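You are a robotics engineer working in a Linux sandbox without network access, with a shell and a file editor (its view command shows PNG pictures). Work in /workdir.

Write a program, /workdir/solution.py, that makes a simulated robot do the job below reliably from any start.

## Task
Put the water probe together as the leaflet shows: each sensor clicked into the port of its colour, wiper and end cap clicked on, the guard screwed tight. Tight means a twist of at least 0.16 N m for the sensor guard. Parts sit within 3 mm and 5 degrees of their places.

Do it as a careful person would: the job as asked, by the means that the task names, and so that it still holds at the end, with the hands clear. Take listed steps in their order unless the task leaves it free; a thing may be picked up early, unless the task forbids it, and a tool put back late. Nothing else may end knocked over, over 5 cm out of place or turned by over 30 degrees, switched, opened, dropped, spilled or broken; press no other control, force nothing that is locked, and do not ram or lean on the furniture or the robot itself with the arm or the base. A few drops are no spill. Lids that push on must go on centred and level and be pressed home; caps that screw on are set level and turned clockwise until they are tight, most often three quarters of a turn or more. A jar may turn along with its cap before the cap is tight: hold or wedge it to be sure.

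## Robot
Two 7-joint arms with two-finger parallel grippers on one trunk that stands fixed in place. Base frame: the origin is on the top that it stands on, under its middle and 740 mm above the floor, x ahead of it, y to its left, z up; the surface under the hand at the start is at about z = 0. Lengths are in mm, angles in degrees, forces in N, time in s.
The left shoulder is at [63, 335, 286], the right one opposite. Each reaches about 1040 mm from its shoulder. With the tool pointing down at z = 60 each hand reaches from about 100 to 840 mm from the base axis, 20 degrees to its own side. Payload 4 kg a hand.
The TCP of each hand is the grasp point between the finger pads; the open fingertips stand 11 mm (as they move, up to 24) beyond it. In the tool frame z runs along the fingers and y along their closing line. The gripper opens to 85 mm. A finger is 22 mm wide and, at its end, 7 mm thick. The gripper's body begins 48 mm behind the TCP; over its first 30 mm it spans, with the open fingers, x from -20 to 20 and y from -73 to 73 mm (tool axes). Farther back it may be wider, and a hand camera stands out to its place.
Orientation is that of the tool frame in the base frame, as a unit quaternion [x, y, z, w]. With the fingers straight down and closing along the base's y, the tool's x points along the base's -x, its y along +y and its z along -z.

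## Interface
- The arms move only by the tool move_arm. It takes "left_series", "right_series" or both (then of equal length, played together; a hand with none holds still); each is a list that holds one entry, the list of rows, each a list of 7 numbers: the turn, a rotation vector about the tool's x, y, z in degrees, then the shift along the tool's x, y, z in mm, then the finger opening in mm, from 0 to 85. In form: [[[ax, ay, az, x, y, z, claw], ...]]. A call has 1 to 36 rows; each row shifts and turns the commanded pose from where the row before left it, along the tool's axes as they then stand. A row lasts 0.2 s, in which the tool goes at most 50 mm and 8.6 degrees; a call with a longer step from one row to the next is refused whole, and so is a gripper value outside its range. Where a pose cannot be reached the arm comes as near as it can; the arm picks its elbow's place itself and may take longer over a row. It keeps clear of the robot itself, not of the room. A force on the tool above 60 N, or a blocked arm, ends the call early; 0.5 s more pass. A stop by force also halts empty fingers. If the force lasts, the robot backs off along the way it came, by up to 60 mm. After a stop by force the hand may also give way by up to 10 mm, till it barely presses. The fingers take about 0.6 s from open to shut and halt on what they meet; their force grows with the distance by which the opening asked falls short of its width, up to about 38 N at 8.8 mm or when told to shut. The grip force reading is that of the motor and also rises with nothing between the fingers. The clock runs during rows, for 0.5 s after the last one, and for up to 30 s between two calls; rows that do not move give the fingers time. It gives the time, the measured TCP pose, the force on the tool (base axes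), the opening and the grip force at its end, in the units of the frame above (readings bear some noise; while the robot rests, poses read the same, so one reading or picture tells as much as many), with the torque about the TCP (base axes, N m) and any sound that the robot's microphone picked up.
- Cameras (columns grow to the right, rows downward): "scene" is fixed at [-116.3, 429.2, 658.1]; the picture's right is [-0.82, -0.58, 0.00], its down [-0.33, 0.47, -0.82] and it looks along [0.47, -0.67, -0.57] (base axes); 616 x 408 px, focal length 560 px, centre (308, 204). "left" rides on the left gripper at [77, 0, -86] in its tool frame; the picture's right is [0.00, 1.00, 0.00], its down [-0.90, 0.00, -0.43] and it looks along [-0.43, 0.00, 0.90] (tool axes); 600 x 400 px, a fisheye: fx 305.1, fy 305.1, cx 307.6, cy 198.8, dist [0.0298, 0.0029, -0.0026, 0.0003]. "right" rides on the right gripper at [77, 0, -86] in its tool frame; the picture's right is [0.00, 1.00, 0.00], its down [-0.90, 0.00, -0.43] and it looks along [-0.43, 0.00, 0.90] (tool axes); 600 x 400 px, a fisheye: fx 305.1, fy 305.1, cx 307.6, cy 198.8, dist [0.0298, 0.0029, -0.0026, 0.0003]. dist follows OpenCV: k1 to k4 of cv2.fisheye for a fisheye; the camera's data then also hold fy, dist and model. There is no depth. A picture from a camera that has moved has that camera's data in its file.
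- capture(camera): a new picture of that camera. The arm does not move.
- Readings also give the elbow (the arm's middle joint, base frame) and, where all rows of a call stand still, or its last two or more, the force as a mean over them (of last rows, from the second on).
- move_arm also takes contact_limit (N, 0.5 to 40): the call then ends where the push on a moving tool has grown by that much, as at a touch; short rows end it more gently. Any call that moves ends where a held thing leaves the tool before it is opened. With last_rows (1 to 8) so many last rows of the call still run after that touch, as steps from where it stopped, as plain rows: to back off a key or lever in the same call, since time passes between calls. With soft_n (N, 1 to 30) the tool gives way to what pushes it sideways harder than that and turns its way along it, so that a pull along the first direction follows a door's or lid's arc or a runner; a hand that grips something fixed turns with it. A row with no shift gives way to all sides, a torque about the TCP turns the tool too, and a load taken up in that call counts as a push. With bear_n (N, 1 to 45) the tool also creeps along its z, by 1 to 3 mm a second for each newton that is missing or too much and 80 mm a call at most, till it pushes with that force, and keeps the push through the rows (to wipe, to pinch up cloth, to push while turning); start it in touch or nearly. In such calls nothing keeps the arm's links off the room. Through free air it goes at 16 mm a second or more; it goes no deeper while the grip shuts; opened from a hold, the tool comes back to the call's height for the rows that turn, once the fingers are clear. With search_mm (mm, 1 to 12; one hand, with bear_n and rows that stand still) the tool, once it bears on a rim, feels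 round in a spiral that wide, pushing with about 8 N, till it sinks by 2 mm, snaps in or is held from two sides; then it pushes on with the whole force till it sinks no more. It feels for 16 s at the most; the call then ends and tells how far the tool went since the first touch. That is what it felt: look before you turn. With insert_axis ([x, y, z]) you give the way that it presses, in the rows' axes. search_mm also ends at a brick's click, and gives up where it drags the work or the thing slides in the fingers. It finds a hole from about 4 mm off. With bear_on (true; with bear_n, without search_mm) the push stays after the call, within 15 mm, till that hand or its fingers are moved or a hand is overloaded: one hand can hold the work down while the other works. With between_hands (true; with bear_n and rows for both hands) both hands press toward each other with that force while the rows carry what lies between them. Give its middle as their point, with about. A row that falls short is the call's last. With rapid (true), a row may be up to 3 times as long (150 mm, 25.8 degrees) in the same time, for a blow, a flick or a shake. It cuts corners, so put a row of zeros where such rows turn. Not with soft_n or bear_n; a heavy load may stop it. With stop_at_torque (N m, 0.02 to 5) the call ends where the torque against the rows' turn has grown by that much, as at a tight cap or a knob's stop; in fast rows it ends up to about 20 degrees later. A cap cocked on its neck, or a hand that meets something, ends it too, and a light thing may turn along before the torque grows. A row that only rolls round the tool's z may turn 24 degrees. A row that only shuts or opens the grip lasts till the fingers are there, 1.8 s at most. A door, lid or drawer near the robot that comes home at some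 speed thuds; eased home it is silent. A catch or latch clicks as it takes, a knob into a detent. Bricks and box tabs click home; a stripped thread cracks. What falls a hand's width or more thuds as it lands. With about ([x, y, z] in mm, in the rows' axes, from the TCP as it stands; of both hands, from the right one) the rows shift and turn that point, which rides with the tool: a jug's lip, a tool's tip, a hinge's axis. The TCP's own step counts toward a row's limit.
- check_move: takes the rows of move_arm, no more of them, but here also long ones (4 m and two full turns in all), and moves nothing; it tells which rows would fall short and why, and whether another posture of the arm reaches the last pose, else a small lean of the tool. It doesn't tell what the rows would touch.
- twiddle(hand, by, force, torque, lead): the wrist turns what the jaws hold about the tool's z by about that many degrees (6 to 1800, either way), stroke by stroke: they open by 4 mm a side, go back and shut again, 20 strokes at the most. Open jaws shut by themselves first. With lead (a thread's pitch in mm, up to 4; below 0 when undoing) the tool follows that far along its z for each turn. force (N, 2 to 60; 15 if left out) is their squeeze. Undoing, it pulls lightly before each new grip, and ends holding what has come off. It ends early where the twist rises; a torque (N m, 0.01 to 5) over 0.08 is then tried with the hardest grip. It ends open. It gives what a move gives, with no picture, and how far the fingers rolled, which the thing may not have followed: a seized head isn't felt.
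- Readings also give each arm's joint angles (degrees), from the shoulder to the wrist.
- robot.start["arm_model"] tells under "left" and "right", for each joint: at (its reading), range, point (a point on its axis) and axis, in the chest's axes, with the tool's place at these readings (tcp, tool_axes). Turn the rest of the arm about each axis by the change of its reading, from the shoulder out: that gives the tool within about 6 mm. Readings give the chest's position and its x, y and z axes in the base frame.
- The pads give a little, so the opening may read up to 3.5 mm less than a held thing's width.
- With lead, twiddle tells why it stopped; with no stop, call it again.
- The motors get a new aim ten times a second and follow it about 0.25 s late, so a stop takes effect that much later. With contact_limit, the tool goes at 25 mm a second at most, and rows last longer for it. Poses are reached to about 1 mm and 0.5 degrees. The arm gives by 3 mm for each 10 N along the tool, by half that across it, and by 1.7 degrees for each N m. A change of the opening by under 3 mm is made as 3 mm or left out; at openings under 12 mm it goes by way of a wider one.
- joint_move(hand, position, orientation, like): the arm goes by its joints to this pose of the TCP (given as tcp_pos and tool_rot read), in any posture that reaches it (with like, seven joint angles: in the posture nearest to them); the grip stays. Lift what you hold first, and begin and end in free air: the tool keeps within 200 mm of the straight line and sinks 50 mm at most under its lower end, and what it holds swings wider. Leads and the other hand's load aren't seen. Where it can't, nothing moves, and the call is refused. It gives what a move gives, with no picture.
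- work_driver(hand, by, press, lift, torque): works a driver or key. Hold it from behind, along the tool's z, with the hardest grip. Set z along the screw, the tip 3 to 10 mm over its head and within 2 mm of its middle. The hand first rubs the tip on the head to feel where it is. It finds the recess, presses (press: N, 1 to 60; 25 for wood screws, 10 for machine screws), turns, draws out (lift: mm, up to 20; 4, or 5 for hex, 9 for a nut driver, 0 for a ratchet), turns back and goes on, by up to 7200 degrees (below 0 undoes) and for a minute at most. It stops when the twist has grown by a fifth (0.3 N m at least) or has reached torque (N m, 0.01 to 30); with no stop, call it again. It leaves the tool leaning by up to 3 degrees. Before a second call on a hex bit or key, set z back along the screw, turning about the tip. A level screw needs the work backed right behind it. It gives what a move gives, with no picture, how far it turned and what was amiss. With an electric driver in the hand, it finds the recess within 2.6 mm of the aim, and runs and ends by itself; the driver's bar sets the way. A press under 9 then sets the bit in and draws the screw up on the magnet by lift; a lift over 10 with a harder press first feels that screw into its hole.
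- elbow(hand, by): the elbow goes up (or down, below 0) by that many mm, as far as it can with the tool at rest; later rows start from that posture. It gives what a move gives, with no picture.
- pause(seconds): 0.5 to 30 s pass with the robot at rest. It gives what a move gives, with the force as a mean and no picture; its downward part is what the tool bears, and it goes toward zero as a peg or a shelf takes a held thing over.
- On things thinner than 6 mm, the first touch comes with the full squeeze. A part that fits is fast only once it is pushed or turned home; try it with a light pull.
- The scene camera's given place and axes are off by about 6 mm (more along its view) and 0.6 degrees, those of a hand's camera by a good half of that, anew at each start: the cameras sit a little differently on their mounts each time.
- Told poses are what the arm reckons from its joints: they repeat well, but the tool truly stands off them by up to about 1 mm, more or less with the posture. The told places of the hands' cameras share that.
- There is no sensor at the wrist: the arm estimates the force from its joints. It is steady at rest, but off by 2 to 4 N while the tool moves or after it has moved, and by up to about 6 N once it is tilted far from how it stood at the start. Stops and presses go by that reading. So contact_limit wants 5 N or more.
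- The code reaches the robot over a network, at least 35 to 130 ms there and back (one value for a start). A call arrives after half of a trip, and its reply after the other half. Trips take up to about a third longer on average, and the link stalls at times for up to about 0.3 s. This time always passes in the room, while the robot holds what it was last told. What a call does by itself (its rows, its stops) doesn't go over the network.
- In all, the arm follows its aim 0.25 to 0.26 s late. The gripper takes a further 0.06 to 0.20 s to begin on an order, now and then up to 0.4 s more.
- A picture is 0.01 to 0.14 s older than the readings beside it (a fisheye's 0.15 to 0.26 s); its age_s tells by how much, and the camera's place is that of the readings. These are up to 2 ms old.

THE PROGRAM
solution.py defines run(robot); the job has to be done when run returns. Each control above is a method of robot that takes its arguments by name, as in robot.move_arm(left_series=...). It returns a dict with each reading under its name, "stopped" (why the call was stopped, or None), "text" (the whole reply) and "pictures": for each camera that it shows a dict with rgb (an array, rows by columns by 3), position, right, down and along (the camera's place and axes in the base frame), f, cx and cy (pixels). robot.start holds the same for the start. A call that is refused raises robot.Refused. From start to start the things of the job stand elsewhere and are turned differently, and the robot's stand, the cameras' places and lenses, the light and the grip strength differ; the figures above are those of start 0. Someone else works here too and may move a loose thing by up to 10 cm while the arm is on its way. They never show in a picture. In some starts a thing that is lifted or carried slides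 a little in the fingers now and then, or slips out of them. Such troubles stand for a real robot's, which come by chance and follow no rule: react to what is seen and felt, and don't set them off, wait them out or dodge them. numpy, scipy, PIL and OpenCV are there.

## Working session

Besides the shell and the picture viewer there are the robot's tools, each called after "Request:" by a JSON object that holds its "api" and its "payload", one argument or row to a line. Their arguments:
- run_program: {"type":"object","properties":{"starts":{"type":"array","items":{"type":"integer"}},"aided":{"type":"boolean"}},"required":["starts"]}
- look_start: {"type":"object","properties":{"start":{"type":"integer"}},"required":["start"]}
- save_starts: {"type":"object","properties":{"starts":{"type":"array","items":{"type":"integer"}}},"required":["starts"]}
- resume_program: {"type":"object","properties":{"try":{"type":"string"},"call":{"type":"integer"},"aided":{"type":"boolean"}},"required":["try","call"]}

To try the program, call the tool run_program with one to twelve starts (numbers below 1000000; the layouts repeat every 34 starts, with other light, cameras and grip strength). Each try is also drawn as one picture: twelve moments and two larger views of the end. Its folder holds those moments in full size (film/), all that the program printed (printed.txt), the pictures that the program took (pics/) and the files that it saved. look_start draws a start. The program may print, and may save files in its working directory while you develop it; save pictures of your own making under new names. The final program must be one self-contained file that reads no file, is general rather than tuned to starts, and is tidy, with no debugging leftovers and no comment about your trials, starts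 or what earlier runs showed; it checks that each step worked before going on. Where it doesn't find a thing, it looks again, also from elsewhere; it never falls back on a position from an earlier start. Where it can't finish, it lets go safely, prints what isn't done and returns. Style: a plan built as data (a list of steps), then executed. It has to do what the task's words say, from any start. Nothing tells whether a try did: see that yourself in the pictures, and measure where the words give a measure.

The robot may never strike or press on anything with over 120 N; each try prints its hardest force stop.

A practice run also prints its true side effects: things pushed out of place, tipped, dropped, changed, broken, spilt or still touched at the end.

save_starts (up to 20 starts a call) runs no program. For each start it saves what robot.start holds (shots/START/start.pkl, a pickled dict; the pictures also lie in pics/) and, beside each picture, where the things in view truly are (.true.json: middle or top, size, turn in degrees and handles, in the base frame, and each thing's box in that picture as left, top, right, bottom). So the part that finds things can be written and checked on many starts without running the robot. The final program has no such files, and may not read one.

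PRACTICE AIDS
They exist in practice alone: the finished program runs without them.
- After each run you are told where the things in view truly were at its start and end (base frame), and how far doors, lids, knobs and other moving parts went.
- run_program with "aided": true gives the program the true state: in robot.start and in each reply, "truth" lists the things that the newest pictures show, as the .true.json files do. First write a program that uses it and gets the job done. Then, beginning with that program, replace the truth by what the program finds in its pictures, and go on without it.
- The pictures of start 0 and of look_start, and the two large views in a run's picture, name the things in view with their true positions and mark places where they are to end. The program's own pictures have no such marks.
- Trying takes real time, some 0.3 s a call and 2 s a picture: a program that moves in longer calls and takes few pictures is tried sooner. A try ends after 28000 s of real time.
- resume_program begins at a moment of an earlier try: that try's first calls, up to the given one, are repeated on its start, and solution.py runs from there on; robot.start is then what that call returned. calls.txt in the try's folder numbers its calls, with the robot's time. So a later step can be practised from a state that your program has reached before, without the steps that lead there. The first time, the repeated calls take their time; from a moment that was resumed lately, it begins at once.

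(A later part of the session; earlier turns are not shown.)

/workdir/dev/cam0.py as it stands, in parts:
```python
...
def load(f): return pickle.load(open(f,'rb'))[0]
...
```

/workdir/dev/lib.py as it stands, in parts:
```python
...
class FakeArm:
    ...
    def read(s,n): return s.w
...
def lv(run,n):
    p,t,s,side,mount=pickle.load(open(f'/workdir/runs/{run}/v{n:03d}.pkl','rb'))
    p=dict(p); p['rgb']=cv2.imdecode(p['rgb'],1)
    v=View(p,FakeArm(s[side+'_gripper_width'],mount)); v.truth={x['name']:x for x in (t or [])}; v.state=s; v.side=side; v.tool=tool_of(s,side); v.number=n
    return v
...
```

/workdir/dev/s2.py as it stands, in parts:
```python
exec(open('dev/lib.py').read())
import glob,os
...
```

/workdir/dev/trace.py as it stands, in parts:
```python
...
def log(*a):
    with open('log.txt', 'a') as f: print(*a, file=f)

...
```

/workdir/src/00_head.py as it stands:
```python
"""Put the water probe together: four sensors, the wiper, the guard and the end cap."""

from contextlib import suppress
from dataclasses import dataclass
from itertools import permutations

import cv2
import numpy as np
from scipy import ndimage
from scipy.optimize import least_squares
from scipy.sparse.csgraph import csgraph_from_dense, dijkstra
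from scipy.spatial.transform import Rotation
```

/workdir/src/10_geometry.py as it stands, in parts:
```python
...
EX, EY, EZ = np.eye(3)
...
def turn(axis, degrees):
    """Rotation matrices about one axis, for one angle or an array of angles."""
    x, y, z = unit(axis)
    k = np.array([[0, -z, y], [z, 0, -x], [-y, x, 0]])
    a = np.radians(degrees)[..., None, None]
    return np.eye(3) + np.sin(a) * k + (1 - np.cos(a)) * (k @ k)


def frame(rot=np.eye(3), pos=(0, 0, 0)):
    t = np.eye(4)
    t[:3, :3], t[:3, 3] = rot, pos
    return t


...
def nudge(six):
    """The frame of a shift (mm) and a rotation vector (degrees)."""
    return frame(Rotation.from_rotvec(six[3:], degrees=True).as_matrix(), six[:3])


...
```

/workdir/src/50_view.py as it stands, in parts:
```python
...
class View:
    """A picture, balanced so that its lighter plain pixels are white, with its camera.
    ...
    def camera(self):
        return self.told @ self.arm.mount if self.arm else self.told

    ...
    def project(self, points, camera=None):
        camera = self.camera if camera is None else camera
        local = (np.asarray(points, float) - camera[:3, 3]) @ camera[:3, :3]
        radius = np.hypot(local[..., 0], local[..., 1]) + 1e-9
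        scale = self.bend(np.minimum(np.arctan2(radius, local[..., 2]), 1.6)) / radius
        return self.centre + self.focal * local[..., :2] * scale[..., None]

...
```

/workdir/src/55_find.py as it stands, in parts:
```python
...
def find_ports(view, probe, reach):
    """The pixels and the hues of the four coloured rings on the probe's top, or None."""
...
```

View /workdir/pics/b.png

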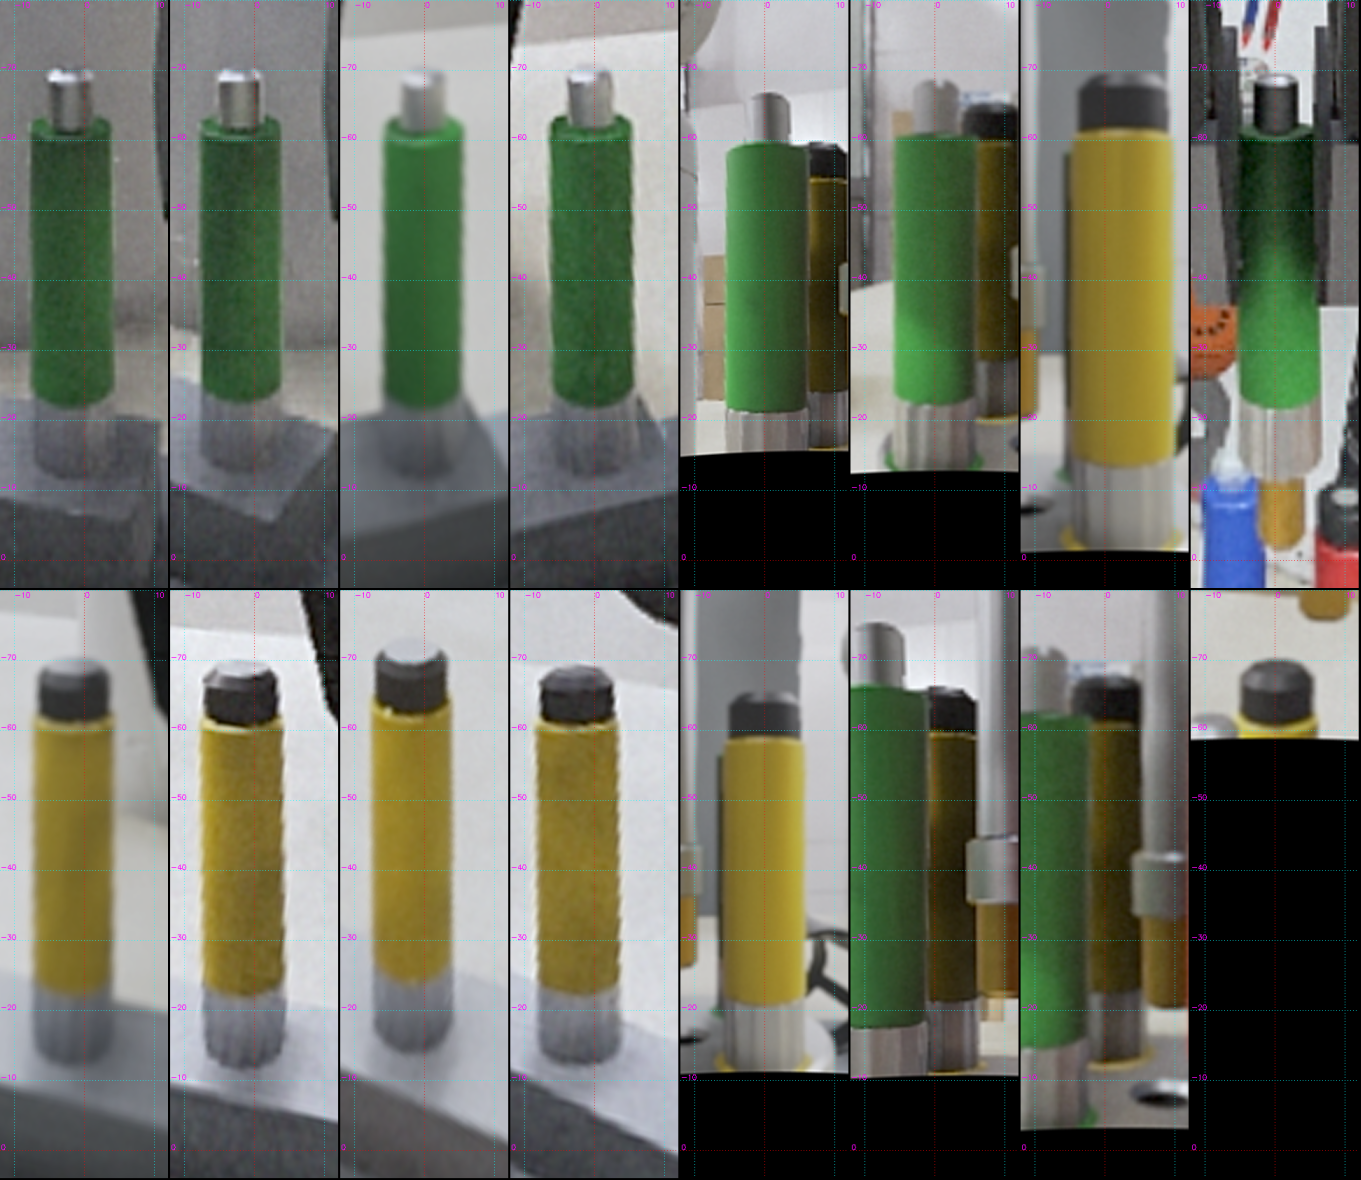

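```bash
cd /workdir; awk '/STEP click in the green/{c++} c==1' runs/027_start7/log.txt | grep '>>' | cut -c1-170 | head -42; echo; grep -h '>> grip' runs/027*/log.txt | cut -c1-80 | paste - - 
```

```text
>> STEP click in the green sensor [cpu 89]
>> fit55 rest green sensor s=0.53 c[212.5 324.3  47.1] tilt 0.9 head 177.7 foot moved [0.4 0.2 1.4] err [ 0.5 -0.7  3.1] T0/-90 v[32, 33]
>> grip left 46.69 lean 24.0 -0.41 [-4.  0. 14.] [cpu 94]
>> fit56 probe  s=0.46 c[273.2 131.2  82.1] tilt 0.0 head -0.5 foot moved [ 1.   1.5 -0. ] err [ 1.2  1.2 -1.4] T0/-90 v[34]
>> fit57 rest green sensor s=0.58 c[211.5 324.4  44.2] tilt 0.7 head 178.0 foot moved [-1.1  0.1 -2.9] err [-0.5 -0.6  0.2] T0/-90 v[35]
>> fit58 rest green sensor s=0.56 c[210.7 324.5  43.4] tilt 0.4 head 125.3 foot moved [-1.  -0.1 -0.8] err [-1.3 -0.5 -0.6] T0/-90 v[36]
>> fit59 held green sensor s=0.51 c[260.  118.7 184.3] tilt 0.6 head -47.9 foot moved [0.  0.1 0.6] err [ 1.  -0.3  0.3] T1/119 v[37]
>> fit60 held green sensor s=0.54 c[258.2 117.5 186.5] tilt 2.3 head -3.3 foot moved [-2.9 -1.4  2.8] err [-0.8 -1.5  2.5] T1/119 v[37]
>> fit61 probe  s=0.50 c[272.6 130.   81.4] tilt 0.0 head -0.1 foot moved [-0.5 -1.2 -0.7] err [ 0.6 -0.  -2.1] T0/-90 v[37]
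>> fit62 held green sensor s=0.46 c[260.5 116.9 127.8] tilt 0.1 head -51.5 foot moved [ 0.1  0.1 -0.2] err [ 0.5 -0.1 -0.2] T1/119 v[38]
>> fit63 held green sensor s=0.50 c[255.6 114.3 132.6] tilt 0.3 head 5.7 foot moved [-4.9 -2.6  4.7] err [-4.4 -2.7  4.6] T1/119 v[38]
>> fit64 probe  s=0.50 c[272.5 130.2  81.2] tilt 0.0 head -0.1 foot moved [-0.2  0.2 -0.2] err [ 0.5  0.2 -2.3] T0/-90 v[38]
>> lowered (0, 0) True 18.35 foot off [-1.3 -1.1] TRUE [263.0, 119.0, 117.0] tilt 1 yaw 119.0 [cpu 95]
>> fit65 held green sensor s=0.52 c[258.6 116.6 128.9] tilt 0.2 head -11.9 foot moved [-0.  -0.1  0.3] err [-4.4 -2.4  4.9] T1/119 v[39]
>> fit66 held green sensor s=0.53 c[257.  115.7 130.3] tilt 0.7 head -138.9 foot moved [-1.2 -0.7  1.6] err [-6.  -3.3  6.3] T1/119 v[39]
>> fit67 probe  s=0.50 c[272.5 129.8  81.3] tilt 0.0 head -0.1 foot moved [ 0.  -0.4  0.1] err [ 0.5 -0.2 -2.2] T0/-90 v[39]
>> lowered (2, 0) True 22.19 foot off [-1.6 -1.4] TRUE [264.0, 119.0, 121.0] tilt 1 yaw 119.0 [cpu 95]
>> fit68 held green sensor s=0.50 c[259.3 117.5 133. ] tilt 0.3 head 70.3 foot moved [-0.5 -0.2  0.4] err [-4.7 -2.5  5. ] T1/119 v[40]
>> fit69 held green sensor s=0.52 c[257.7 116.7 134.4] tilt 0.6 head 170.4 foot moved [-1.8 -0.8  1.7] err [-6.3 -3.3  6.4] T1/119 v[40]
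>> fit70 probe  s=0.50 c[273.  130.   81.3] tilt 0.0 head 0.2 foot moved [0.5 0.1 0. ] err [-0.  -0.  -2.2] T0/-90 v[40]
>> lowered (-2, 0) True 22.69 foot off [ 1.2 -0.1] TRUE [264.0, 119.0, 121.0] tilt 2 yaw 119.0 [cpu 96]
>> fit71 held green sensor s=0.48 c[259.1 116.3 132.6] tilt 0.5 head 82.6 foot moved [ 0.1 -1.1 -0.3] err [-4.9 -3.7  4.6] T1/119 v[41]
>> fit72 held green sensor s=0.50 c[257.4 115.5 134.1] tilt 0.8 head 163.1 foot moved [-1.1 -1.8  1.2] err [-6.6 -4.5  6.1] T1/119 v[41]
>> fit73 probe  s=0.51 c[272.6 129.2  81. ] tilt 0.0 head 0.2 foot moved [-0.4 -0.7 -0.2] err [-0.4 -0.8 -2.5] T0/-90 v[41]
>> lowered (0, 2) True 22.94 foot off [ 0.3 -1.6] TRUE [264.0, 120.0, 121.0] tilt 1 yaw 119.0 [cpu 96]
>> fit74 held green sensor s=0.49 c[259.1 117.5 132.9] tilt 0.2 head -62.0 foot moved [0.2 0.3 0.5] err [-4.9 -3.5  4.9] T1/119 v[42]
>> fit75 held green sensor s=0.51 c[258.  116.9 133.9] tilt 0.6 head -110.1 foot moved [-0.7 -0.1  1.4] err [-6.  -4.1  5.9] T1/119 v[42]
>> fit76 probe  s=0.51 c[273.2 129.7  81.2] tilt 0.0 head 0.3 foot moved [0.6 0.5 0.2] err [ 0.2 -0.3 -2.3] T0/-90 v[42]
>> lowered (0, -2) True 23.34 foot off [-0.4  0. ] TRUE [265.0, 119.0, 121.0] tilt 1 yaw 119.0 [cpu 96]
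>> fit77 held green sensor s=0.50 c[260.4 116.1 133.1] tilt 0.3 head -113.7 foot moved [-0.5  0.5 -0.1] err [-4.6 -2.9  5.1] T1/119 v[43]
>> fit78 held green sensor s=0.52 c[259.1 115.4 134.3] tilt 0.8 head -147.1 foot moved [-1.4 -0.   1. ] err [-5.9 -3.6  6.3] T1/119 v[43]
>> fit79 probe  s=0.51 c[272.6 130.1  81.1] tilt 0.0 head 0.7 foot moved [-0.5  0.4 -0.1] err [-0.4  0.1 -2.4] T0/-89 v[43]
>> lowered (4, 0) True 29.51 foot off [-2.8 -3.4] TRUE [266.0, 119.0, 127.0] tilt 1 yaw 119.0 [cpu 96]
>> fit80 held green sensor s=0.52 c[259.8 116.2 139.6] tilt 0.6 head 104.8 foot moved [ 0.3 -0.4  0.2] err [-5.2 -2.8  5.6] T1/119 v[44]
>> fit81 held green sensor s=0.53 c[258.6 115.7 140.6] tilt 1.0 head 156.0 foot moved [-0.5 -0.9  1.2] err [-6.4 -3.3  6.6] T1/119 v[44]
>> fit82 probe  s=0.52 c[273.  130.   81.1] tilt 0.0 head 0.6 foot moved [ 0.4 -0.1 -0. ] err [ 0.  -0.  -2.4] T0/-89 v[44]
>> lowered (-4, 0) True 19.35 foot off [ 0.5 -0.2] TRUE [262.0, 118.0, 117.0] tilt 1 yaw 119.0 [cpu 97]
>> fit83 held green sensor s=0.51 c[257.2 115.4 129.3] tilt 0.2 head -62.8 foot moved [-0.6 -0.  -0.1] err [-4.8 -3.6  5.3] T1/119 v[45]
>> fit84 held green sensor s=0.52 c[256.1 114.8 130.3] tilt 0.9 head -128.6 foot moved [-1.4 -0.4  0.9] err [-5.9 -4.2  6.3] T1/119 v[45]
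>> fit85 probe  s=0.50 c[272.5 129.6  81.2] tilt 0.0 head 0.5 foot moved [-0.5 -0.4  0.1] err [-0.5 -0.4 -2.3] T0/-89 v[45]
>> lowered (2, 2) True 19.67 foot off [-1.9 -2.1] TRUE [264.0, 121.0, 117.0] tilt 1 yaw 119.0 [cpu 97]
>> fit86 held green sensor s=0.51 c[260.  117.6 129.7] tilt 0.3 head -59.0 foot moved [0.2 0.  0.1] err [-5.  -3.4  5.7] T1/119 v[46]

>> grip left 13.06 lean 0.0 0.0 [-0.  0. 14.] [cpu 75]	>> grip left 11.8 lean 0.0 -0.0 [ 0. -0. 14.] [cpu 82]
>> grip left 8.96 lean 0.0 0.0 [-0.  0. 14.] [cpu 88]	>> grip right 39.44 lean 0.0 0.0 [ 4. -0. 14.] [cpu 95]
>> grip right 17.2 lean 0.0 0.0 [ 0.  0. 14.] [cpu 75]	>> grip right 29.85 lean 0.0 -0.0 [-4. -0. 14.] [cpu 80]
>> grip left 80.58 lean 60.0 -0.87 [-7.  0. 18.] [cpu 113]	>> grip left 85.88 lean 60.0 -0.87 [-7.  0. 20.] [cpu 121]
>> grip left 90.36 lean 60.0 -0.87 [-7.  0. 20.] [cpu 129]	>> grip left 88.84 lean 60.0 -0.87 [-7.  0. 20.] [cpu 137]
>> grip left 13.01 lean 0.0 0.0 [-0.  0. 14.] [cpu 77]	>> grip right 38.02 lean 0.0 0.0 [-4.  0. 14.] [cpu 85]
>> grip left 13.04 lean 0.0 0.0 [ 0. -0. 14.] [cpu 76]	>> grip right 27.66 lean 24.0 -0.41 [-4.  0. 14.] [cpu 82]
>> grip right 19.03 lean 12.0 -0.21 [-4. -0. 14.] [cpu 98]	>> grip right 30.32 lean 24.0 -0.41 [ 4. -0. 14.] [cpu 74]
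>> grip left 65.98 lean 36.0 -0.59 [ 0.  0. 18.] [cpu 81]	>> grip left 72.19 lean 36.0 -0.59 [-4. -0. 14.] [cpu 87]
>> grip left 71.79 lean 36.0 -0.59 [-4. -0. 14.] [cpu 105]	>> grip right 108.27 lean 12.0 -0.21 [-7.  0. 18.] [cpu 113]
>> grip right 126.65 lean 90.0 -1.0 [ 7.  -0.  17.8] [cpu 118]	>> grip right 129.39 lean 100.0 -0.98 [ 0.   0.  13.2] [cpu 123]
>> grip right 72.49 lean 70.0 -0.94 [-0.   0.  13.2] [cpu 158]	>> grip right 20.45 lean 0.0 -0.0 [-0.   0.  13.2] [cpu 165]
>> grip left 13.44 lean 0.0 0.0 [-0.  0. 14.] [cpu 80]	>> grip right 34.83 lean 0.0 0.0 [-4.  0. 14.] [cpu 87]
>> grip left 17.61 lean 0.0 0.0 [-0. -0. 14.] [cpu 80]	>> grip right 25.93 lean 0.0 0.0 [-4. -0. 14.] [cpu 83]
>> grip right 30.75 lean 24.0 -0.41 [ 4.  0. 14.] [cpu 79]	>> grip left 52.93 lean 24.0 -0.41 [-0.  0. 18.] [cpu 86]
>> grip left 54.99 lean 24.0 -0.41 [ 0.  0. 18.] [cpu 94]	>> grip right 60.23 lean 0.0 0.0 [ 4.  0. 18.] [cpu 101]
>> grip right 7.88 lean 0.0 0.0 [-0.  0. 14.] [cpu 81]	>> grip left 49.13 lean 24.0 -0.41 [-0. -0. 18.] [cpu 87]
>> grip left 46.69 lean 24.0 -0.41 [-4.  0. 14.] [cpu 94]	>> grip left 31.89 lean 24.0 -0.41 [-4.  0. 14.] [cpu 110]
>> grip right 54.49 lean 12.0 -0.21 [-7.  0. 14.] [cpu 120]	>> grip right 74.2 lean 80.0 -0.98 [ 7.   0.  17.8] [cpu 126]
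>> grip right 31.01 lean 60.0 -0.87 [ 4.   0.  15.2] [cpu 135]	>> grip right 50.66 lean 0.0 0.0 [ 4.   0.  15.2] [cpu 140]
>> grip right 29.78 lean 12.0 -0.21 [ 0. -0. 14.] [cpu 77]	>> grip left 49.06 lean 24.0 -0.41 [-0. -0. 18.] [cpu 83]
>> grip left 54.93 lean 24.0 -0.41 [ 0.  0. 18.] [cpu 89]	>> grip right 60.0 lean 0.0 -0.0 [ 4. -0. 18.] [cpu 96]
>> grip right 9.15 lean 0.0 -0.0 [-0. -0. 14.] [cpu 76]	>> grip left 47.9 lean 24.0 -0.41 [ 0.  0. 18.] [cpu 82]
>> grip left 37.13 lean 24.0 -0.41 [-4.  0. 14.] [cpu 87]	>> grip left 34.1 lean 24.0 -0.41 [-4.  0. 14.] [cpu 104]
>> grip left 32.22 lean 24.0 -0.41 [-4.  0. 14.] [cpu 119]	>> grip right 53.35 lean 0.0 -0.0 [-4.  0. 18.] [cpu 128]
```

```bash
cd /workdir; head -20 runs/027_start6/log.txt | cut -c1-200; grep -n -B12 -m2 'SETBACK' runs/027_start0/log.txt | cut -c1-190 | grep '>>'; grep -h 'probe ' runs/027*/log.txt | grep fit | awk '{print $4}' | sort | uniq -c | paste - - - - - - - -
```

```text
>> STEP find the probe and its parts [cpu 1]
  view 1 (call 2)
  view 2 (call 3)
>> board [298.   30.8   0. ] 0.85 [cpu 1]
>> SETBACK there is no place to look from [cpu 2]
>> STEP find the probe and its parts [cpu 2]
  view 3 (call 5)
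  view 4 (call 6)
>> board [298.   30.8   0. ] 0.85 [cpu 2]
>> SETBACK there is no place to look from [cpu 3]
>> STEP find the probe and its parts [cpu 3]
  view 5 (call 8)
  view 6 (call 9)
>> board [298.   30.8   0. ] 0.85 [cpu 3]
>> SETBACK there is no place to look from [cpu 4]
>> STEP find the probe and its parts [cpu 4]
  view 7 (call 11)
  view 8 (call 12)
>> board [298.   30.8   0. ] 0.85 [cpu 4]
>> SETBACK there is no place to look from [cpu 5]
103->> board [ 284.1 -169.9    0. ] 0.0 0.97 [cpu 80]
108->> fit34 probe  s=0.33 c[ 271.7 -169.1   83.6] tilt 0.0 head -0.5 foot moved [ 2.9  1.7 -0.7] err [-0.3  0.9  0.1] T0/-90 v[24]
109:>> SETBACK the probe was not where it had been [cpu 81]
132->> board [ 287. -170.    0.] 0.0 0.97 [cpu 86]
136->> fit37 probe  s=0.29 c[ 271.9 -170.4   83.2] tilt 0.0 head -0.1 foot moved [-2.7 -1.2 -0.4] err [-0.1 -0.4 -0.3] T0/-90 v[32]
137:>> SETBACK the probe was not where it had been [cpu 87]
      1 s=0.00	      1 s=0.25	      1 s=0.27	      2 s=0.28	      7 s=0.29	     13 s=0.30	     15 s=0.31	      5 s=0.32
      5 s=0.33	      8 s=0.34	      4 s=0.35	      3 s=0.36	      4 s=0.37	      5 s=0.38	      8 s=0.39	     10 s=0.40
     10 s=0.41	      8 s=0.42	     13 s=0.43	     10 s=0.44	     11 s=0.45	     25 s=0.46	     17 s=0.47	     22 s=0.48
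     24 s=0.49	     23 s=0.50	     27 s=0.51	      9 s=0.52	      3 s=0.53	      2 s=0.54	      3 s=0.55	      2 s=0.56
      1 s=0.58	      1 s=0.59	      2 s=0.61					
```

```bash
cd /workdir; awk '/STEP screw/{c++} c>=1' runs/027_start2/log.txt | grep '>>' | cut -c1-170 | awk '!/rest guard s=0.[01]/' | head -50; echo; awk '/STEP click in the yellow/{c++} c==1' runs/027_start9/log.txt | cut -c1-200 | tail -22
```

```text
>> STEP screw the guard tight [cpu 121]
>> fit139 rest guard s=0.31 c[177.1  39.9  32.9] tilt 94.3 head -87.4 foot moved [ 1.2 -0.5 -1.9] err [  2.1 -20.1  -4.1] T90/-178 v[77, 78]
>> ribs [6.7 0.8] [cpu 122]
>> grip right 129.39 lean 100.0 -0.98 [ 0.   0.  13.2] [cpu 123]
>> fit140 probe  s=0.45 c[222.9 179.3  82.7] tilt 0.0 head -1.0 foot moved [-0.5  0.4  0.3] err [-0.1 -0.7 -0.8] T0/-90 v[79]
>> fit141 rest guard s=0.26 c[175.6  39.9  32.3] tilt 93.0 head -89.1 foot moved [-0.   0.1 -1.7] err [  0.6 -20.1  -4.7] T90/-178 v[80]
>> SETBACK the guard is no longer where it was [cpu 125]
>> STEP screw the guard tight [cpu 125]
>> fit142 rest guard s=0.27 c[175.8  41.8  31.8] tilt 98.0 head -88.8 foot moved [-0.2  1.6  2. ] err [  0.8 -18.2  -5.2] T90/-178 v[81, 82]
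>> fit147 rest guard s=0.22 c[188.3  80.2  53. ] tilt 1.5 head -15.8 foot moved [-6.8 -7.  -3. ] err [13.3 20.2 16. ] T90/-178 v[81, 82]
>> fit148 rest guard s=0.35 c[176.1  41.1  28.3] tilt 95.2 head -87.7 foot moved [-0.4 -2.3  2.7] err [  1.1 -18.9  -8.7] T90/-178 v[85, 84, 86, 83]
>> fit149 rest guard s=0.35 c[176.1  41.2  28.5] tilt 84.6 head 92.3 foot moved [ 3.5 -0.8 -6. ] err [  1.1 -18.8  -8.5] T90/-178 v[86, 85, 84, 83]
>> fit150 rest guard s=0.21 c[157.3  34.3  31.3] tilt 86.6 head -177.2 foot moved [-15.4   2.6  -1.6] err [-17.7 -25.7  -5.7] T90/-178 v[86, 85, 84, 83]
>> fit152 rest guard s=0.24 c[177.3  24.4  55.2] tilt 2.5 head -47.5 foot moved [-10.6   6.5  -0.7] err [  2.3 -35.6  18.2] T90/-178 v[86, 85, 84, 83]
>> fit153 rest guard s=0.27 c[176.1  39.3  34.4] tilt 85.6 head 90.9 foot moved [-1.2 -2.   6.7] err [  1.1 -20.7  -2.6] T90/-178 v[87, 88]
>> fit159 rest guard s=0.20 c[181.9  35.1  37.3] tilt 97.1 head 179.3 foot moved [ 8.4  0.6 13.2] err [  6.9 -24.9   0.3] T90/-178 v[92, 90, 89, 91]
>> fit160 rest guard s=0.20 c[182.   35.1  36.8] tilt 82.9 head -0.7 foot moved [8.5 1.8 0.9] err [  7.  -24.9  -0.2] T90/-178 v[89, 92, 91, 90]
>> fit161 rest guard s=0.20 c[181.9  35.1  36.9] tilt 82.9 head -0.6 foot moved [8.8 8.7 1. ] err [  6.9 -24.9  -0.1] T90/-178 v[89, 92, 91, 90]
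>> fit162 rest guard s=0.20 c[181.9  35.1  36.9] tilt 97.1 head 179.4 foot moved [ 8.9 -4.9 12.8] err [  6.9 -24.9  -0.1] T90/-178 v[90, 92, 89, 91]
>> fit163 rest guard s=0.21 c[177.3  30.3  53.6] tilt 2.0 head 54.6 foot moved [-7.5  5.9 -2.4] err [  2.3 -29.7  16.6] T90/-178 v[92, 89, 90, 91]
>> SETBACK the guard is nowhere to be seen [cpu 140]
>> STEP screw the guard tight [cpu 140]
>> fit164 rest guard s=0.33 c[174.6  43.9  28. ] tilt 89.3 head -88.2 foot moved [-1.3 -2.  -2.6] err [ -0.4 -16.1  -9. ] T90/-178 v[101, 102, 100, 99]
>> fit165 rest guard s=0.34 c[174.5  44.8  27.8] tilt 89.9 head 91.7 foot moved [ 1.8 -0.9 -2.3] err [ -0.5 -15.2  -9.2] T90/-178 v[102, 101, 100, 99]
>> fit167 rest guard s=0.33 c[174.7  43.8  28. ] tilt 90.5 head 92.0 foot moved [-4.  -2.3 -1.6] err [ -0.3 -16.2  -9. ] T90/-178 v[102, 101, 100, 99]
>> fit168 rest guard s=0.23 c[177.   24.1  55. ] tilt 2.5 head -15.0 foot moved [-13.1   4.5  -1. ] err [  2.  -35.9  18. ] T90/-178 v[102, 101, 100, 99]
>> fit169 rest guard s=0.29 c[177.7  46.6  27.8] tilt 76.3 head 93.6 foot moved [  4.7   3.3 -11.3] err [  2.7 -13.4  -9.2] T90/-178 v[103, 104]
>> SETBACK the guard is nowhere to be seen [cpu 152]
>> STEP screw the guard tight [cpu 152]
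>> fit180 rest guard s=0.57 c[175.8  58.4  36.4] tilt 88.2 head -87.6 foot moved [-0.4 12.5  4.9] err [ 0.8 -1.6 -0.6] T90/-178 v[117, 118, 116, 115]
>> fit181 rest guard s=0.57 c[175.8  58.4  36.4] tilt 91.8 head 92.4 foot moved [ 3.6 12.8  7.9] err [ 0.8 -1.6 -0.6] T90/-178 v[118, 117, 116, 115]
>> fit183 rest guard s=0.57 c[175.8  58.4  36.4] tilt 91.8 head 92.4 foot moved [ 6. 14.  8.] err [ 0.8 -1.6 -0.6] T90/-178 v[118, 117, 116, 115]
>> fit184 rest guard s=0.22 c[177.2  24.2  56.1] tilt 2.2 head -20.2 foot moved [-12.2   4.6   0.2] err [  2.2 -35.8  19.1] T90/-178 v[118, 117, 116, 115]
>> fit185 rest guard s=0.56 c[175.9  58.4  36.5] tilt 90.0 head 92.0 foot moved [-0.2 -0.1 -1.5] err [ 0.9 -1.6 -0.5] T90/-178 v[119, 120]
>> ribs [2.4 9.8] [cpu 156]
>> grip right 72.49 lean 70.0 -0.94 [-0.   0.  13.2] [cpu 158]
>> fit186 probe  s=0.43 c[222.4 179.5  83.2] tilt 0.0 head -1.1 foot moved [-0.5  0.2  0.5] err [-0.6 -0.5 -0.3] T0/-90 v[121]
>> fit187 rest guard s=0.47 c[176.2  59.8  38.5] tilt 89.9 head -88.2 foot moved [0.5 1.4 1.9] err [ 1.2 -0.2  1.5] T90/-178 v[122]
>> fit188 rest guard s=0.53 c[176.   59.7  39.2] tilt 89.5 head -88.2 foot moved [-0.2 -0.1  0.4] err [ 1.  -0.3  2.2] T90/-178 v[123]
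>> fit189 held guard s=0.61 c[222.7 180.6 216.2] tilt 0.4 head 65.3 foot moved [-0.3  0.5 -0.2] err [ 0.7 -1.4  0.2] T1/-40 v[124]
>> fit190 held guard s=0.61 c[222.7 180.6 216.2] tilt 0.5 head 69.5 foot moved [-0.3  0.5 -0.2] err [ 0.7 -1.4  0.2] T1/-40 v[124]
>> fit191 held guard s=0.60 c[222.1 178.8 205.4] tilt 0.1 head 125.2 foot moved [ 0.1 -0.1  0.1] err [ 1.1 -2.2 -0.6] T1/-40 v[125]
>> fit192 held guard s=0.60 c[222.1 178.8 205.4] tilt 0.1 head 116.8 foot moved [ 0.1 -0.1  0.1] err [ 1.1 -2.2 -0.6] T1/-40 v[125]
>> lowered (0, 0) True 12.42 foot off [0.2 1. ] TRUE [222.0, 183.0, 131.0] tilt 1 yaw -40.0 [cpu 160]
>> fit193 rest guard s=0.57 c[224.8 183.4 122.9] tilt 6.6 head 81.1 foot moved [ 1.5 -1.5 -1. ] err [-0.2 -1.6 -3.1] T7/-46 v[126, 127]
>> fit194 held guard s=0.48 c[223.5 179.5 131. ] tilt 0.3 head 162.9 foot moved [ 0.6 -0.6 -0.6] err [ 0.5 -0.5 -2. ] T0/-46 v[128]
>> fit195 held guard s=0.55 c[224.2 179.6 135.6] tilt 2.6 head -13.3 foot moved [-1.1  0.1  4.1] err [ 1.2 -0.4  2.6] T0/-46 v[128]
>> neck 9.23 TRUE [220.0, 180.0, 125.0] tilt 1 yaw -46.0 [cpu 162]
>> neck searched 8.65 TRUE [222.0, 180.0, 124.0] tilt 0 yaw -46.0 [cpu 162]
>> twiddled None 360.0 TRUE [223.0, 180.0, 122.0] tilt 0 yaw -129.0 [cpu 162]

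>> fit199 held yellow sensor s=0.46 c[261.3 140.8 185. ] tilt 0.7 head 107.8 foot moved [ 0.8 -1.  -0.6] err [ 1.3 -1.2 -0. ] T1/60 v[99]
>> fit200 probe  s=0.42 c[273.  127.9  83.7] tilt 0.0 head -0.8 foot moved [-0.2 -0.6  0.1] err [ 1.  -1.1  0.2] T0/-90 v[99]
  #427 639s r move_ {'contact_limit': 6} p[256.7 143.4 163.4] z[-0.01, 0.02, -1.0] F[-0.5 -0.1 -0.7] w12.4 g34.6 q[61 35 -9 86  5 59 64]   
  view 100 (call 428)
>> fit201 held yellow sensor s=0.46 c[259.6 140.2 128.7] tilt 0.3 head -46.9 foot moved [-0.6 -0.3 -0. ] err [ 1.6 -1.8  0.7] T2/60 v[100]
>> fit202 held yellow sensor s=0.47 c[259.4 140.4 129.2] tilt 0.2 head -24.2 foot moved [-0.8 -0.2  0.4] err [ 1.4 -1.6  1.2] T2/60 v[100]
>> fit203 probe  s=0.42 c[273.8 128.3  84. ] tilt 0.0 head -0.9 foot moved [0.8 0.5 0.2] err [ 1.8 -0.7  0.5] T0/-90 v[100]
  #429 640s r move_ {'contact_limit': 6} p[258.3 144.2 155.8] z[-0.0, 0.01, -1.0] F[-0.7 -0.8 -0.6] w12.4 g34.2 q[61 36 -9 86  5 58 64]   
  #430 642s r move_ {'contact_limit': 6} p[257.9 144.6 141. ] z[-0.0, 0.01, -1.0] F[-0.7 -1.6  4.5] w12.4 g35.3 q[62 37 -9 87  6 56 63]   
>> lowered (0, 0) False 0.91 foot off [-0.2 -0.2] TRUE [260.0, 142.0, 106.0] tilt 1 yaw 60.0 [cpu 130]
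  #431 644s r move_  p[257.9 144.5 141. ] z[-0.0, 0.01, -1.0] F[-0.5 -0.5  0.5] w16.7 g0.1 q[62 37 -9 87  6 56 63]   
  #432 645s r move_  p[258.1 144.8 183.5] z[-0.0, 0.02, -1.0] F[ 0.7  0.  -0.5] w16.7 g0.1 q[ 61  34 -10  84   5  62  64]   
  #433 646s r move_  p[258.  144.9 183.1] z[-0.0, 0.01, -1.0] F[ 0.8  0.  -0.6] w0.0 g27.6 q[ 61  34 -10  84   5  62  64]   
  #434 647s r joint  p[260.7 141.  193.3] z[0.0, 0.0, -1.0] F[ 0.6 -0.4 -0.5] w0.0 g27.8 q[63 33 -7 83  4 64 65] dq 1  
  #435 649s r move_ {'contact_limit': 6} p[261.4 141.6 170.2] z[0.0, 0.0, -1.0] F[ 0.  -1.7  1.5] w0.0 g27.3 q[62 35 -7 84  5 61 65]   
  #436 651s r move_ {'contact_limit': 6} p[261.  142.1 163.1] z[-0.0, -0.0, -1.0] F[ 0.2 -1.4  6.7] w0.0 g24.6 q[62 36 -7 85  5 60 64]   
>> touched False 0.44 [cpu 131]
>> pressed 0 0.44 TRUE [260.0, 143.0, 106.0] tilt 0 yaw 60.0 [cpu 131]
  #437 652s r move_  p[260.5 141.3 208.4] z[-0.0, -0.0, -1.0] F[ 0.6 -0.6 -1.6] w0.0 g27.5 q[62 33 -8 81  4 67 65]   
>> SETBACK the yellow sensor is not in its place [cpu 131]
  #438 653s r move_  p[260.5 141.2 208.5] z[-0.0, -0.0, -1.0] F[ 0.6 -0.6 -1.4] w12.1 g0.0 q[62 33 -8 80  4 67 65]   
  #439 655s r move_  p[260.3 141.4 259.1] z[-0.01, -0.0, -1.0] F[ 0.2  1.1 -3.5] w12.1 g0.0 q[62 30 -8 75  4 75 65]   
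```

```bash
cd /workdir; cat > dev/s3.py <<'E'
exec(open('dev/lib.py').read())
import glob,os,re
data=[]
for run in sorted(glob.glob('runs/02[67]_*')):
    r=os.path.basename(run); L=open(run+'/log.txt').read()
    if 'calibration 5' not in L: continue
    nv=max(int(x) for x in re.findall(r'view (\d+)',L.split('STEP click')[0]))
    for n in range(3,nv+1):
        v=lv(r,n); T=v.truth.get('probe body')
        if not T: continue
        if n==3: print(r,T)
        pr=frame(pos=(*T['centre'][:2],83))
        px=v.project(pr[:3,3]); d=np.linalg.norm(v.camera[:3,3]-pr[:3,3])
        if d>275 or np.linalg.norm(px-v.centre)>120: continue
        f=find_ports(v,pr,8)
        if f: data.append((r,v.side,v.told,v.focal,v.centre,v.dist,f[0],pr))
pickle.dump(data,open('dev/ports.pkl','wb')); print(len(data))
E
python dev/s3.py
cat > dev/s4.py <<'E'
exec(open('dev/lib.py').read())
data=pickle.load(open('dev/ports.pkl','rb'))
keys=sorted({d[:2] for d in data})
V=[]
for d in data:
    v=View.__new__(View); v.told,v.focal,v.centre,v.dist=d[2:6]; V.append(v)
def res(x,split=False):
    R,z=x[:2]; out=[]
    M=x[2:].reshape(-1,7)
    for v,d in zip(V,data):
        m=M[keys.index(d[:2])]
        P=d[7][:3,3]*(1,1,0)+z*EZ+turn(EZ,45+m[6]+90*np.arange(4.))@EX*R
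        e=v.project(P,v.told@nudge(m[:6]))-d[6]
        out+=[e.mean(0)/0.8,((e-e.mean(0))/0.15).ravel()]
    if split: return out
    return np.concatenate(out+[(M[:,:3]/3).ravel(),(M[:,3:6]/.35).ravel(),M[:,6]/1])
x=least_squares(res,np.r_[18,83,np.zeros(7*len(keys))]).x
np.set_printoptions(precision=2)
print(x[:2]); M=x[2:].reshape(-1,7); print(M); print(M.mean(0),M.std(0))
o=res(x,True); print(np.std(o[0::2])*.8,np.std(o[1::2])*.15)
pickle.dump({k:nudge(m[:6]) for k,m in zip(keys,M)},open('dev/mounts.pkl','wb'))
E
python dev/s4.py
```

```text
026_start1 {'name': 'probe body', 'centre': [272.0, 230.0, 46.0], 'size': [58.0, 58.0, 75.0], 'yaw': -90.0, 'tilt': 0, 'foot_top_z': [8.0, 83.0]}
027_start0 {'name': 'probe body', 'centre': [272.0, -170.0, 46.0], 'size': [58.0, 58.0, 75.0], 'yaw': -90.0, 'tilt': 0, 'foot_top_z': [8.0, 83.0]}
027_start10 {'name': 'probe body', 'centre': [272.0, -170.0, 46.0], 'size': [58.0, 58.0, 75.0], 'yaw': -90.0, 'tilt': 0, 'foot_top_z': [8.0, 83.0]}
027_start11 {'name': 'probe body', 'centre': [272.0, -170.0, 46.0], 'size': [58.0, 58.0, 75.0], 'yaw': -90.0, 'tilt': 0, 'foot_top_z': [8.0, 83.0]}
027_start12 {'name': 'probe body', 'centre': [272.0, -170.0, 46.0], 'size': [58.0, 58.0, 75.0], 'yaw': -90.0, 'tilt': 0, 'foot_top_z': [8.0, 83.0]}
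027_start2 {'name': 'probe body', 'centre': [222.0, 180.0, 46.0], 'size': [58.0, 58.0, 75.0], 'yaw': -90.0, 'tilt': 0, 'foot_top_z': [8.0, 83.0]}
027_start3 {'name': 'probe body', 'centre': [272.0, -170.0, 46.0], 'size': [58.0, 58.0, 75.0], 'yaw': -90.0, 'tilt': 0, 'foot_top_z': [8.0, 83.0]}
027_start4 {'name': 'probe body', 'centre': [272.0, 30.0, 46.0], 'size': [58.0, 58.0, 75.0], 'yaw': -90.0, 'tilt': 0, 'foot_top_z': [8.0, 83.0]}
027_start5 {'name': 'probe body', 'centre': [272.0, 230.0, 46.0], 'size': [58.0, 58.0, 75.0], 'yaw': -90.0, 'tilt': 0, 'foot_top_z': [8.0, 83.0]}
027_start7 {'name': 'probe body', 'centre': [272.0, 130.0, 46.0], 'size': [58.0, 58.0, 75.0], 'yaw': -90.0, 'tilt': 0, 'foot_top_z': [8.0, 83.0]}
027_start8 {'name': 'probe body', 'centre': [272.0, 230.0, 46.0], 'size': [58.0, 58.0, 75.0], 'yaw': -90.0, 'tilt': 0, 'foot_top_z': [8.0, 83.0]}
027_start9 {'name': 'probe body', 'centre': [272.0, 130.0, 46.0], 'size': [58.0, 58.0, 75.0], 'yaw': -90.0, 'tilt': 0, 'foot_top_z': [8.0, 83.0]}
121
[17.91 83.34]
[[-3.34 -0.04 -0.19 -0.4   0.1   0.04 -0.1 ]
 [-0.4   1.93 -6.04 -0.13  0.21  0.04  0.26]
 [ 0.41  1.96  0.24 -0.14  0.09 -0.05 -0.04]
 [ 0.35 -0.75  1.79 -0.12 -0.04  0.07 -0.14]
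 [-1.58  1.76 -1.72 -0.17  0.31 -0.17  0.1 ]
 [ 0.15 -1.96 -5.34 -0.27  0.15  0.09 -0.11]
 [-2.7  -1.99  0.23 -0.39  0.55 -0.16  0.01]
 [-1.46  1.69 -2.6  -0.34  0.08  0.22 -0.24]
 [ 2.96  0.94 -3.51 -0.06 -0.16 -0.03 -0.45]
 [ 0.24 -1.39 -2.33 -0.09 -0.14  0.04 -0.23]
 [ 0.04 -0.14 -2.62 -0.09  0.17  0.22 -0.01]
 [ 2.53  0.48  3.7  -0.11  0.45 -0.2  -0.15]
 [-2.26 -1.16 -6.11 -0.52  0.42 -0.05  0.02]
 [-4.96  0.66 -1.25 -0.25 -0.14 -0.08 -0.2 ]
 [ 0.43 -0.22 -7.54 -0.13  0.2   0.11  0.24]
 [ 1.43 -1.6  -7.18  0.08  0.    0.06 -0.15]
 [-2.54 -1.02  1.11  0.06  0.23 -0.04 -0.03]
 [ 3.43  4.26  0.34 -0.31  0.05  0.04 -0.17]
 [ 1.57  1.64 -7.4  -0.24  0.23  0.09  0.17]
 [ 0.09  1.07  0.45 -0.15  0.05  0.   -0.27]
 [-3.51 -0.61  5.62  0.22  0.28 -0.18  0.18]
 [ 5.06 -3.03  0.98  0.11 -0.19  0.06 -0.12]
 [ 3.09 -1.25 -1.21 -0.02  0.17  0.1  -0.26]
 [ 0.65 -3.11  1.09 -0.08  0.51 -0.14 -0.02]]
[-0.01 -0.08 -1.65 -0.15  0.15  0.   -0.07] [2.41 1.74 3.48 0.17 0.2  0.11 0.17]
0.8585169491306859 0.09440005411228629
```

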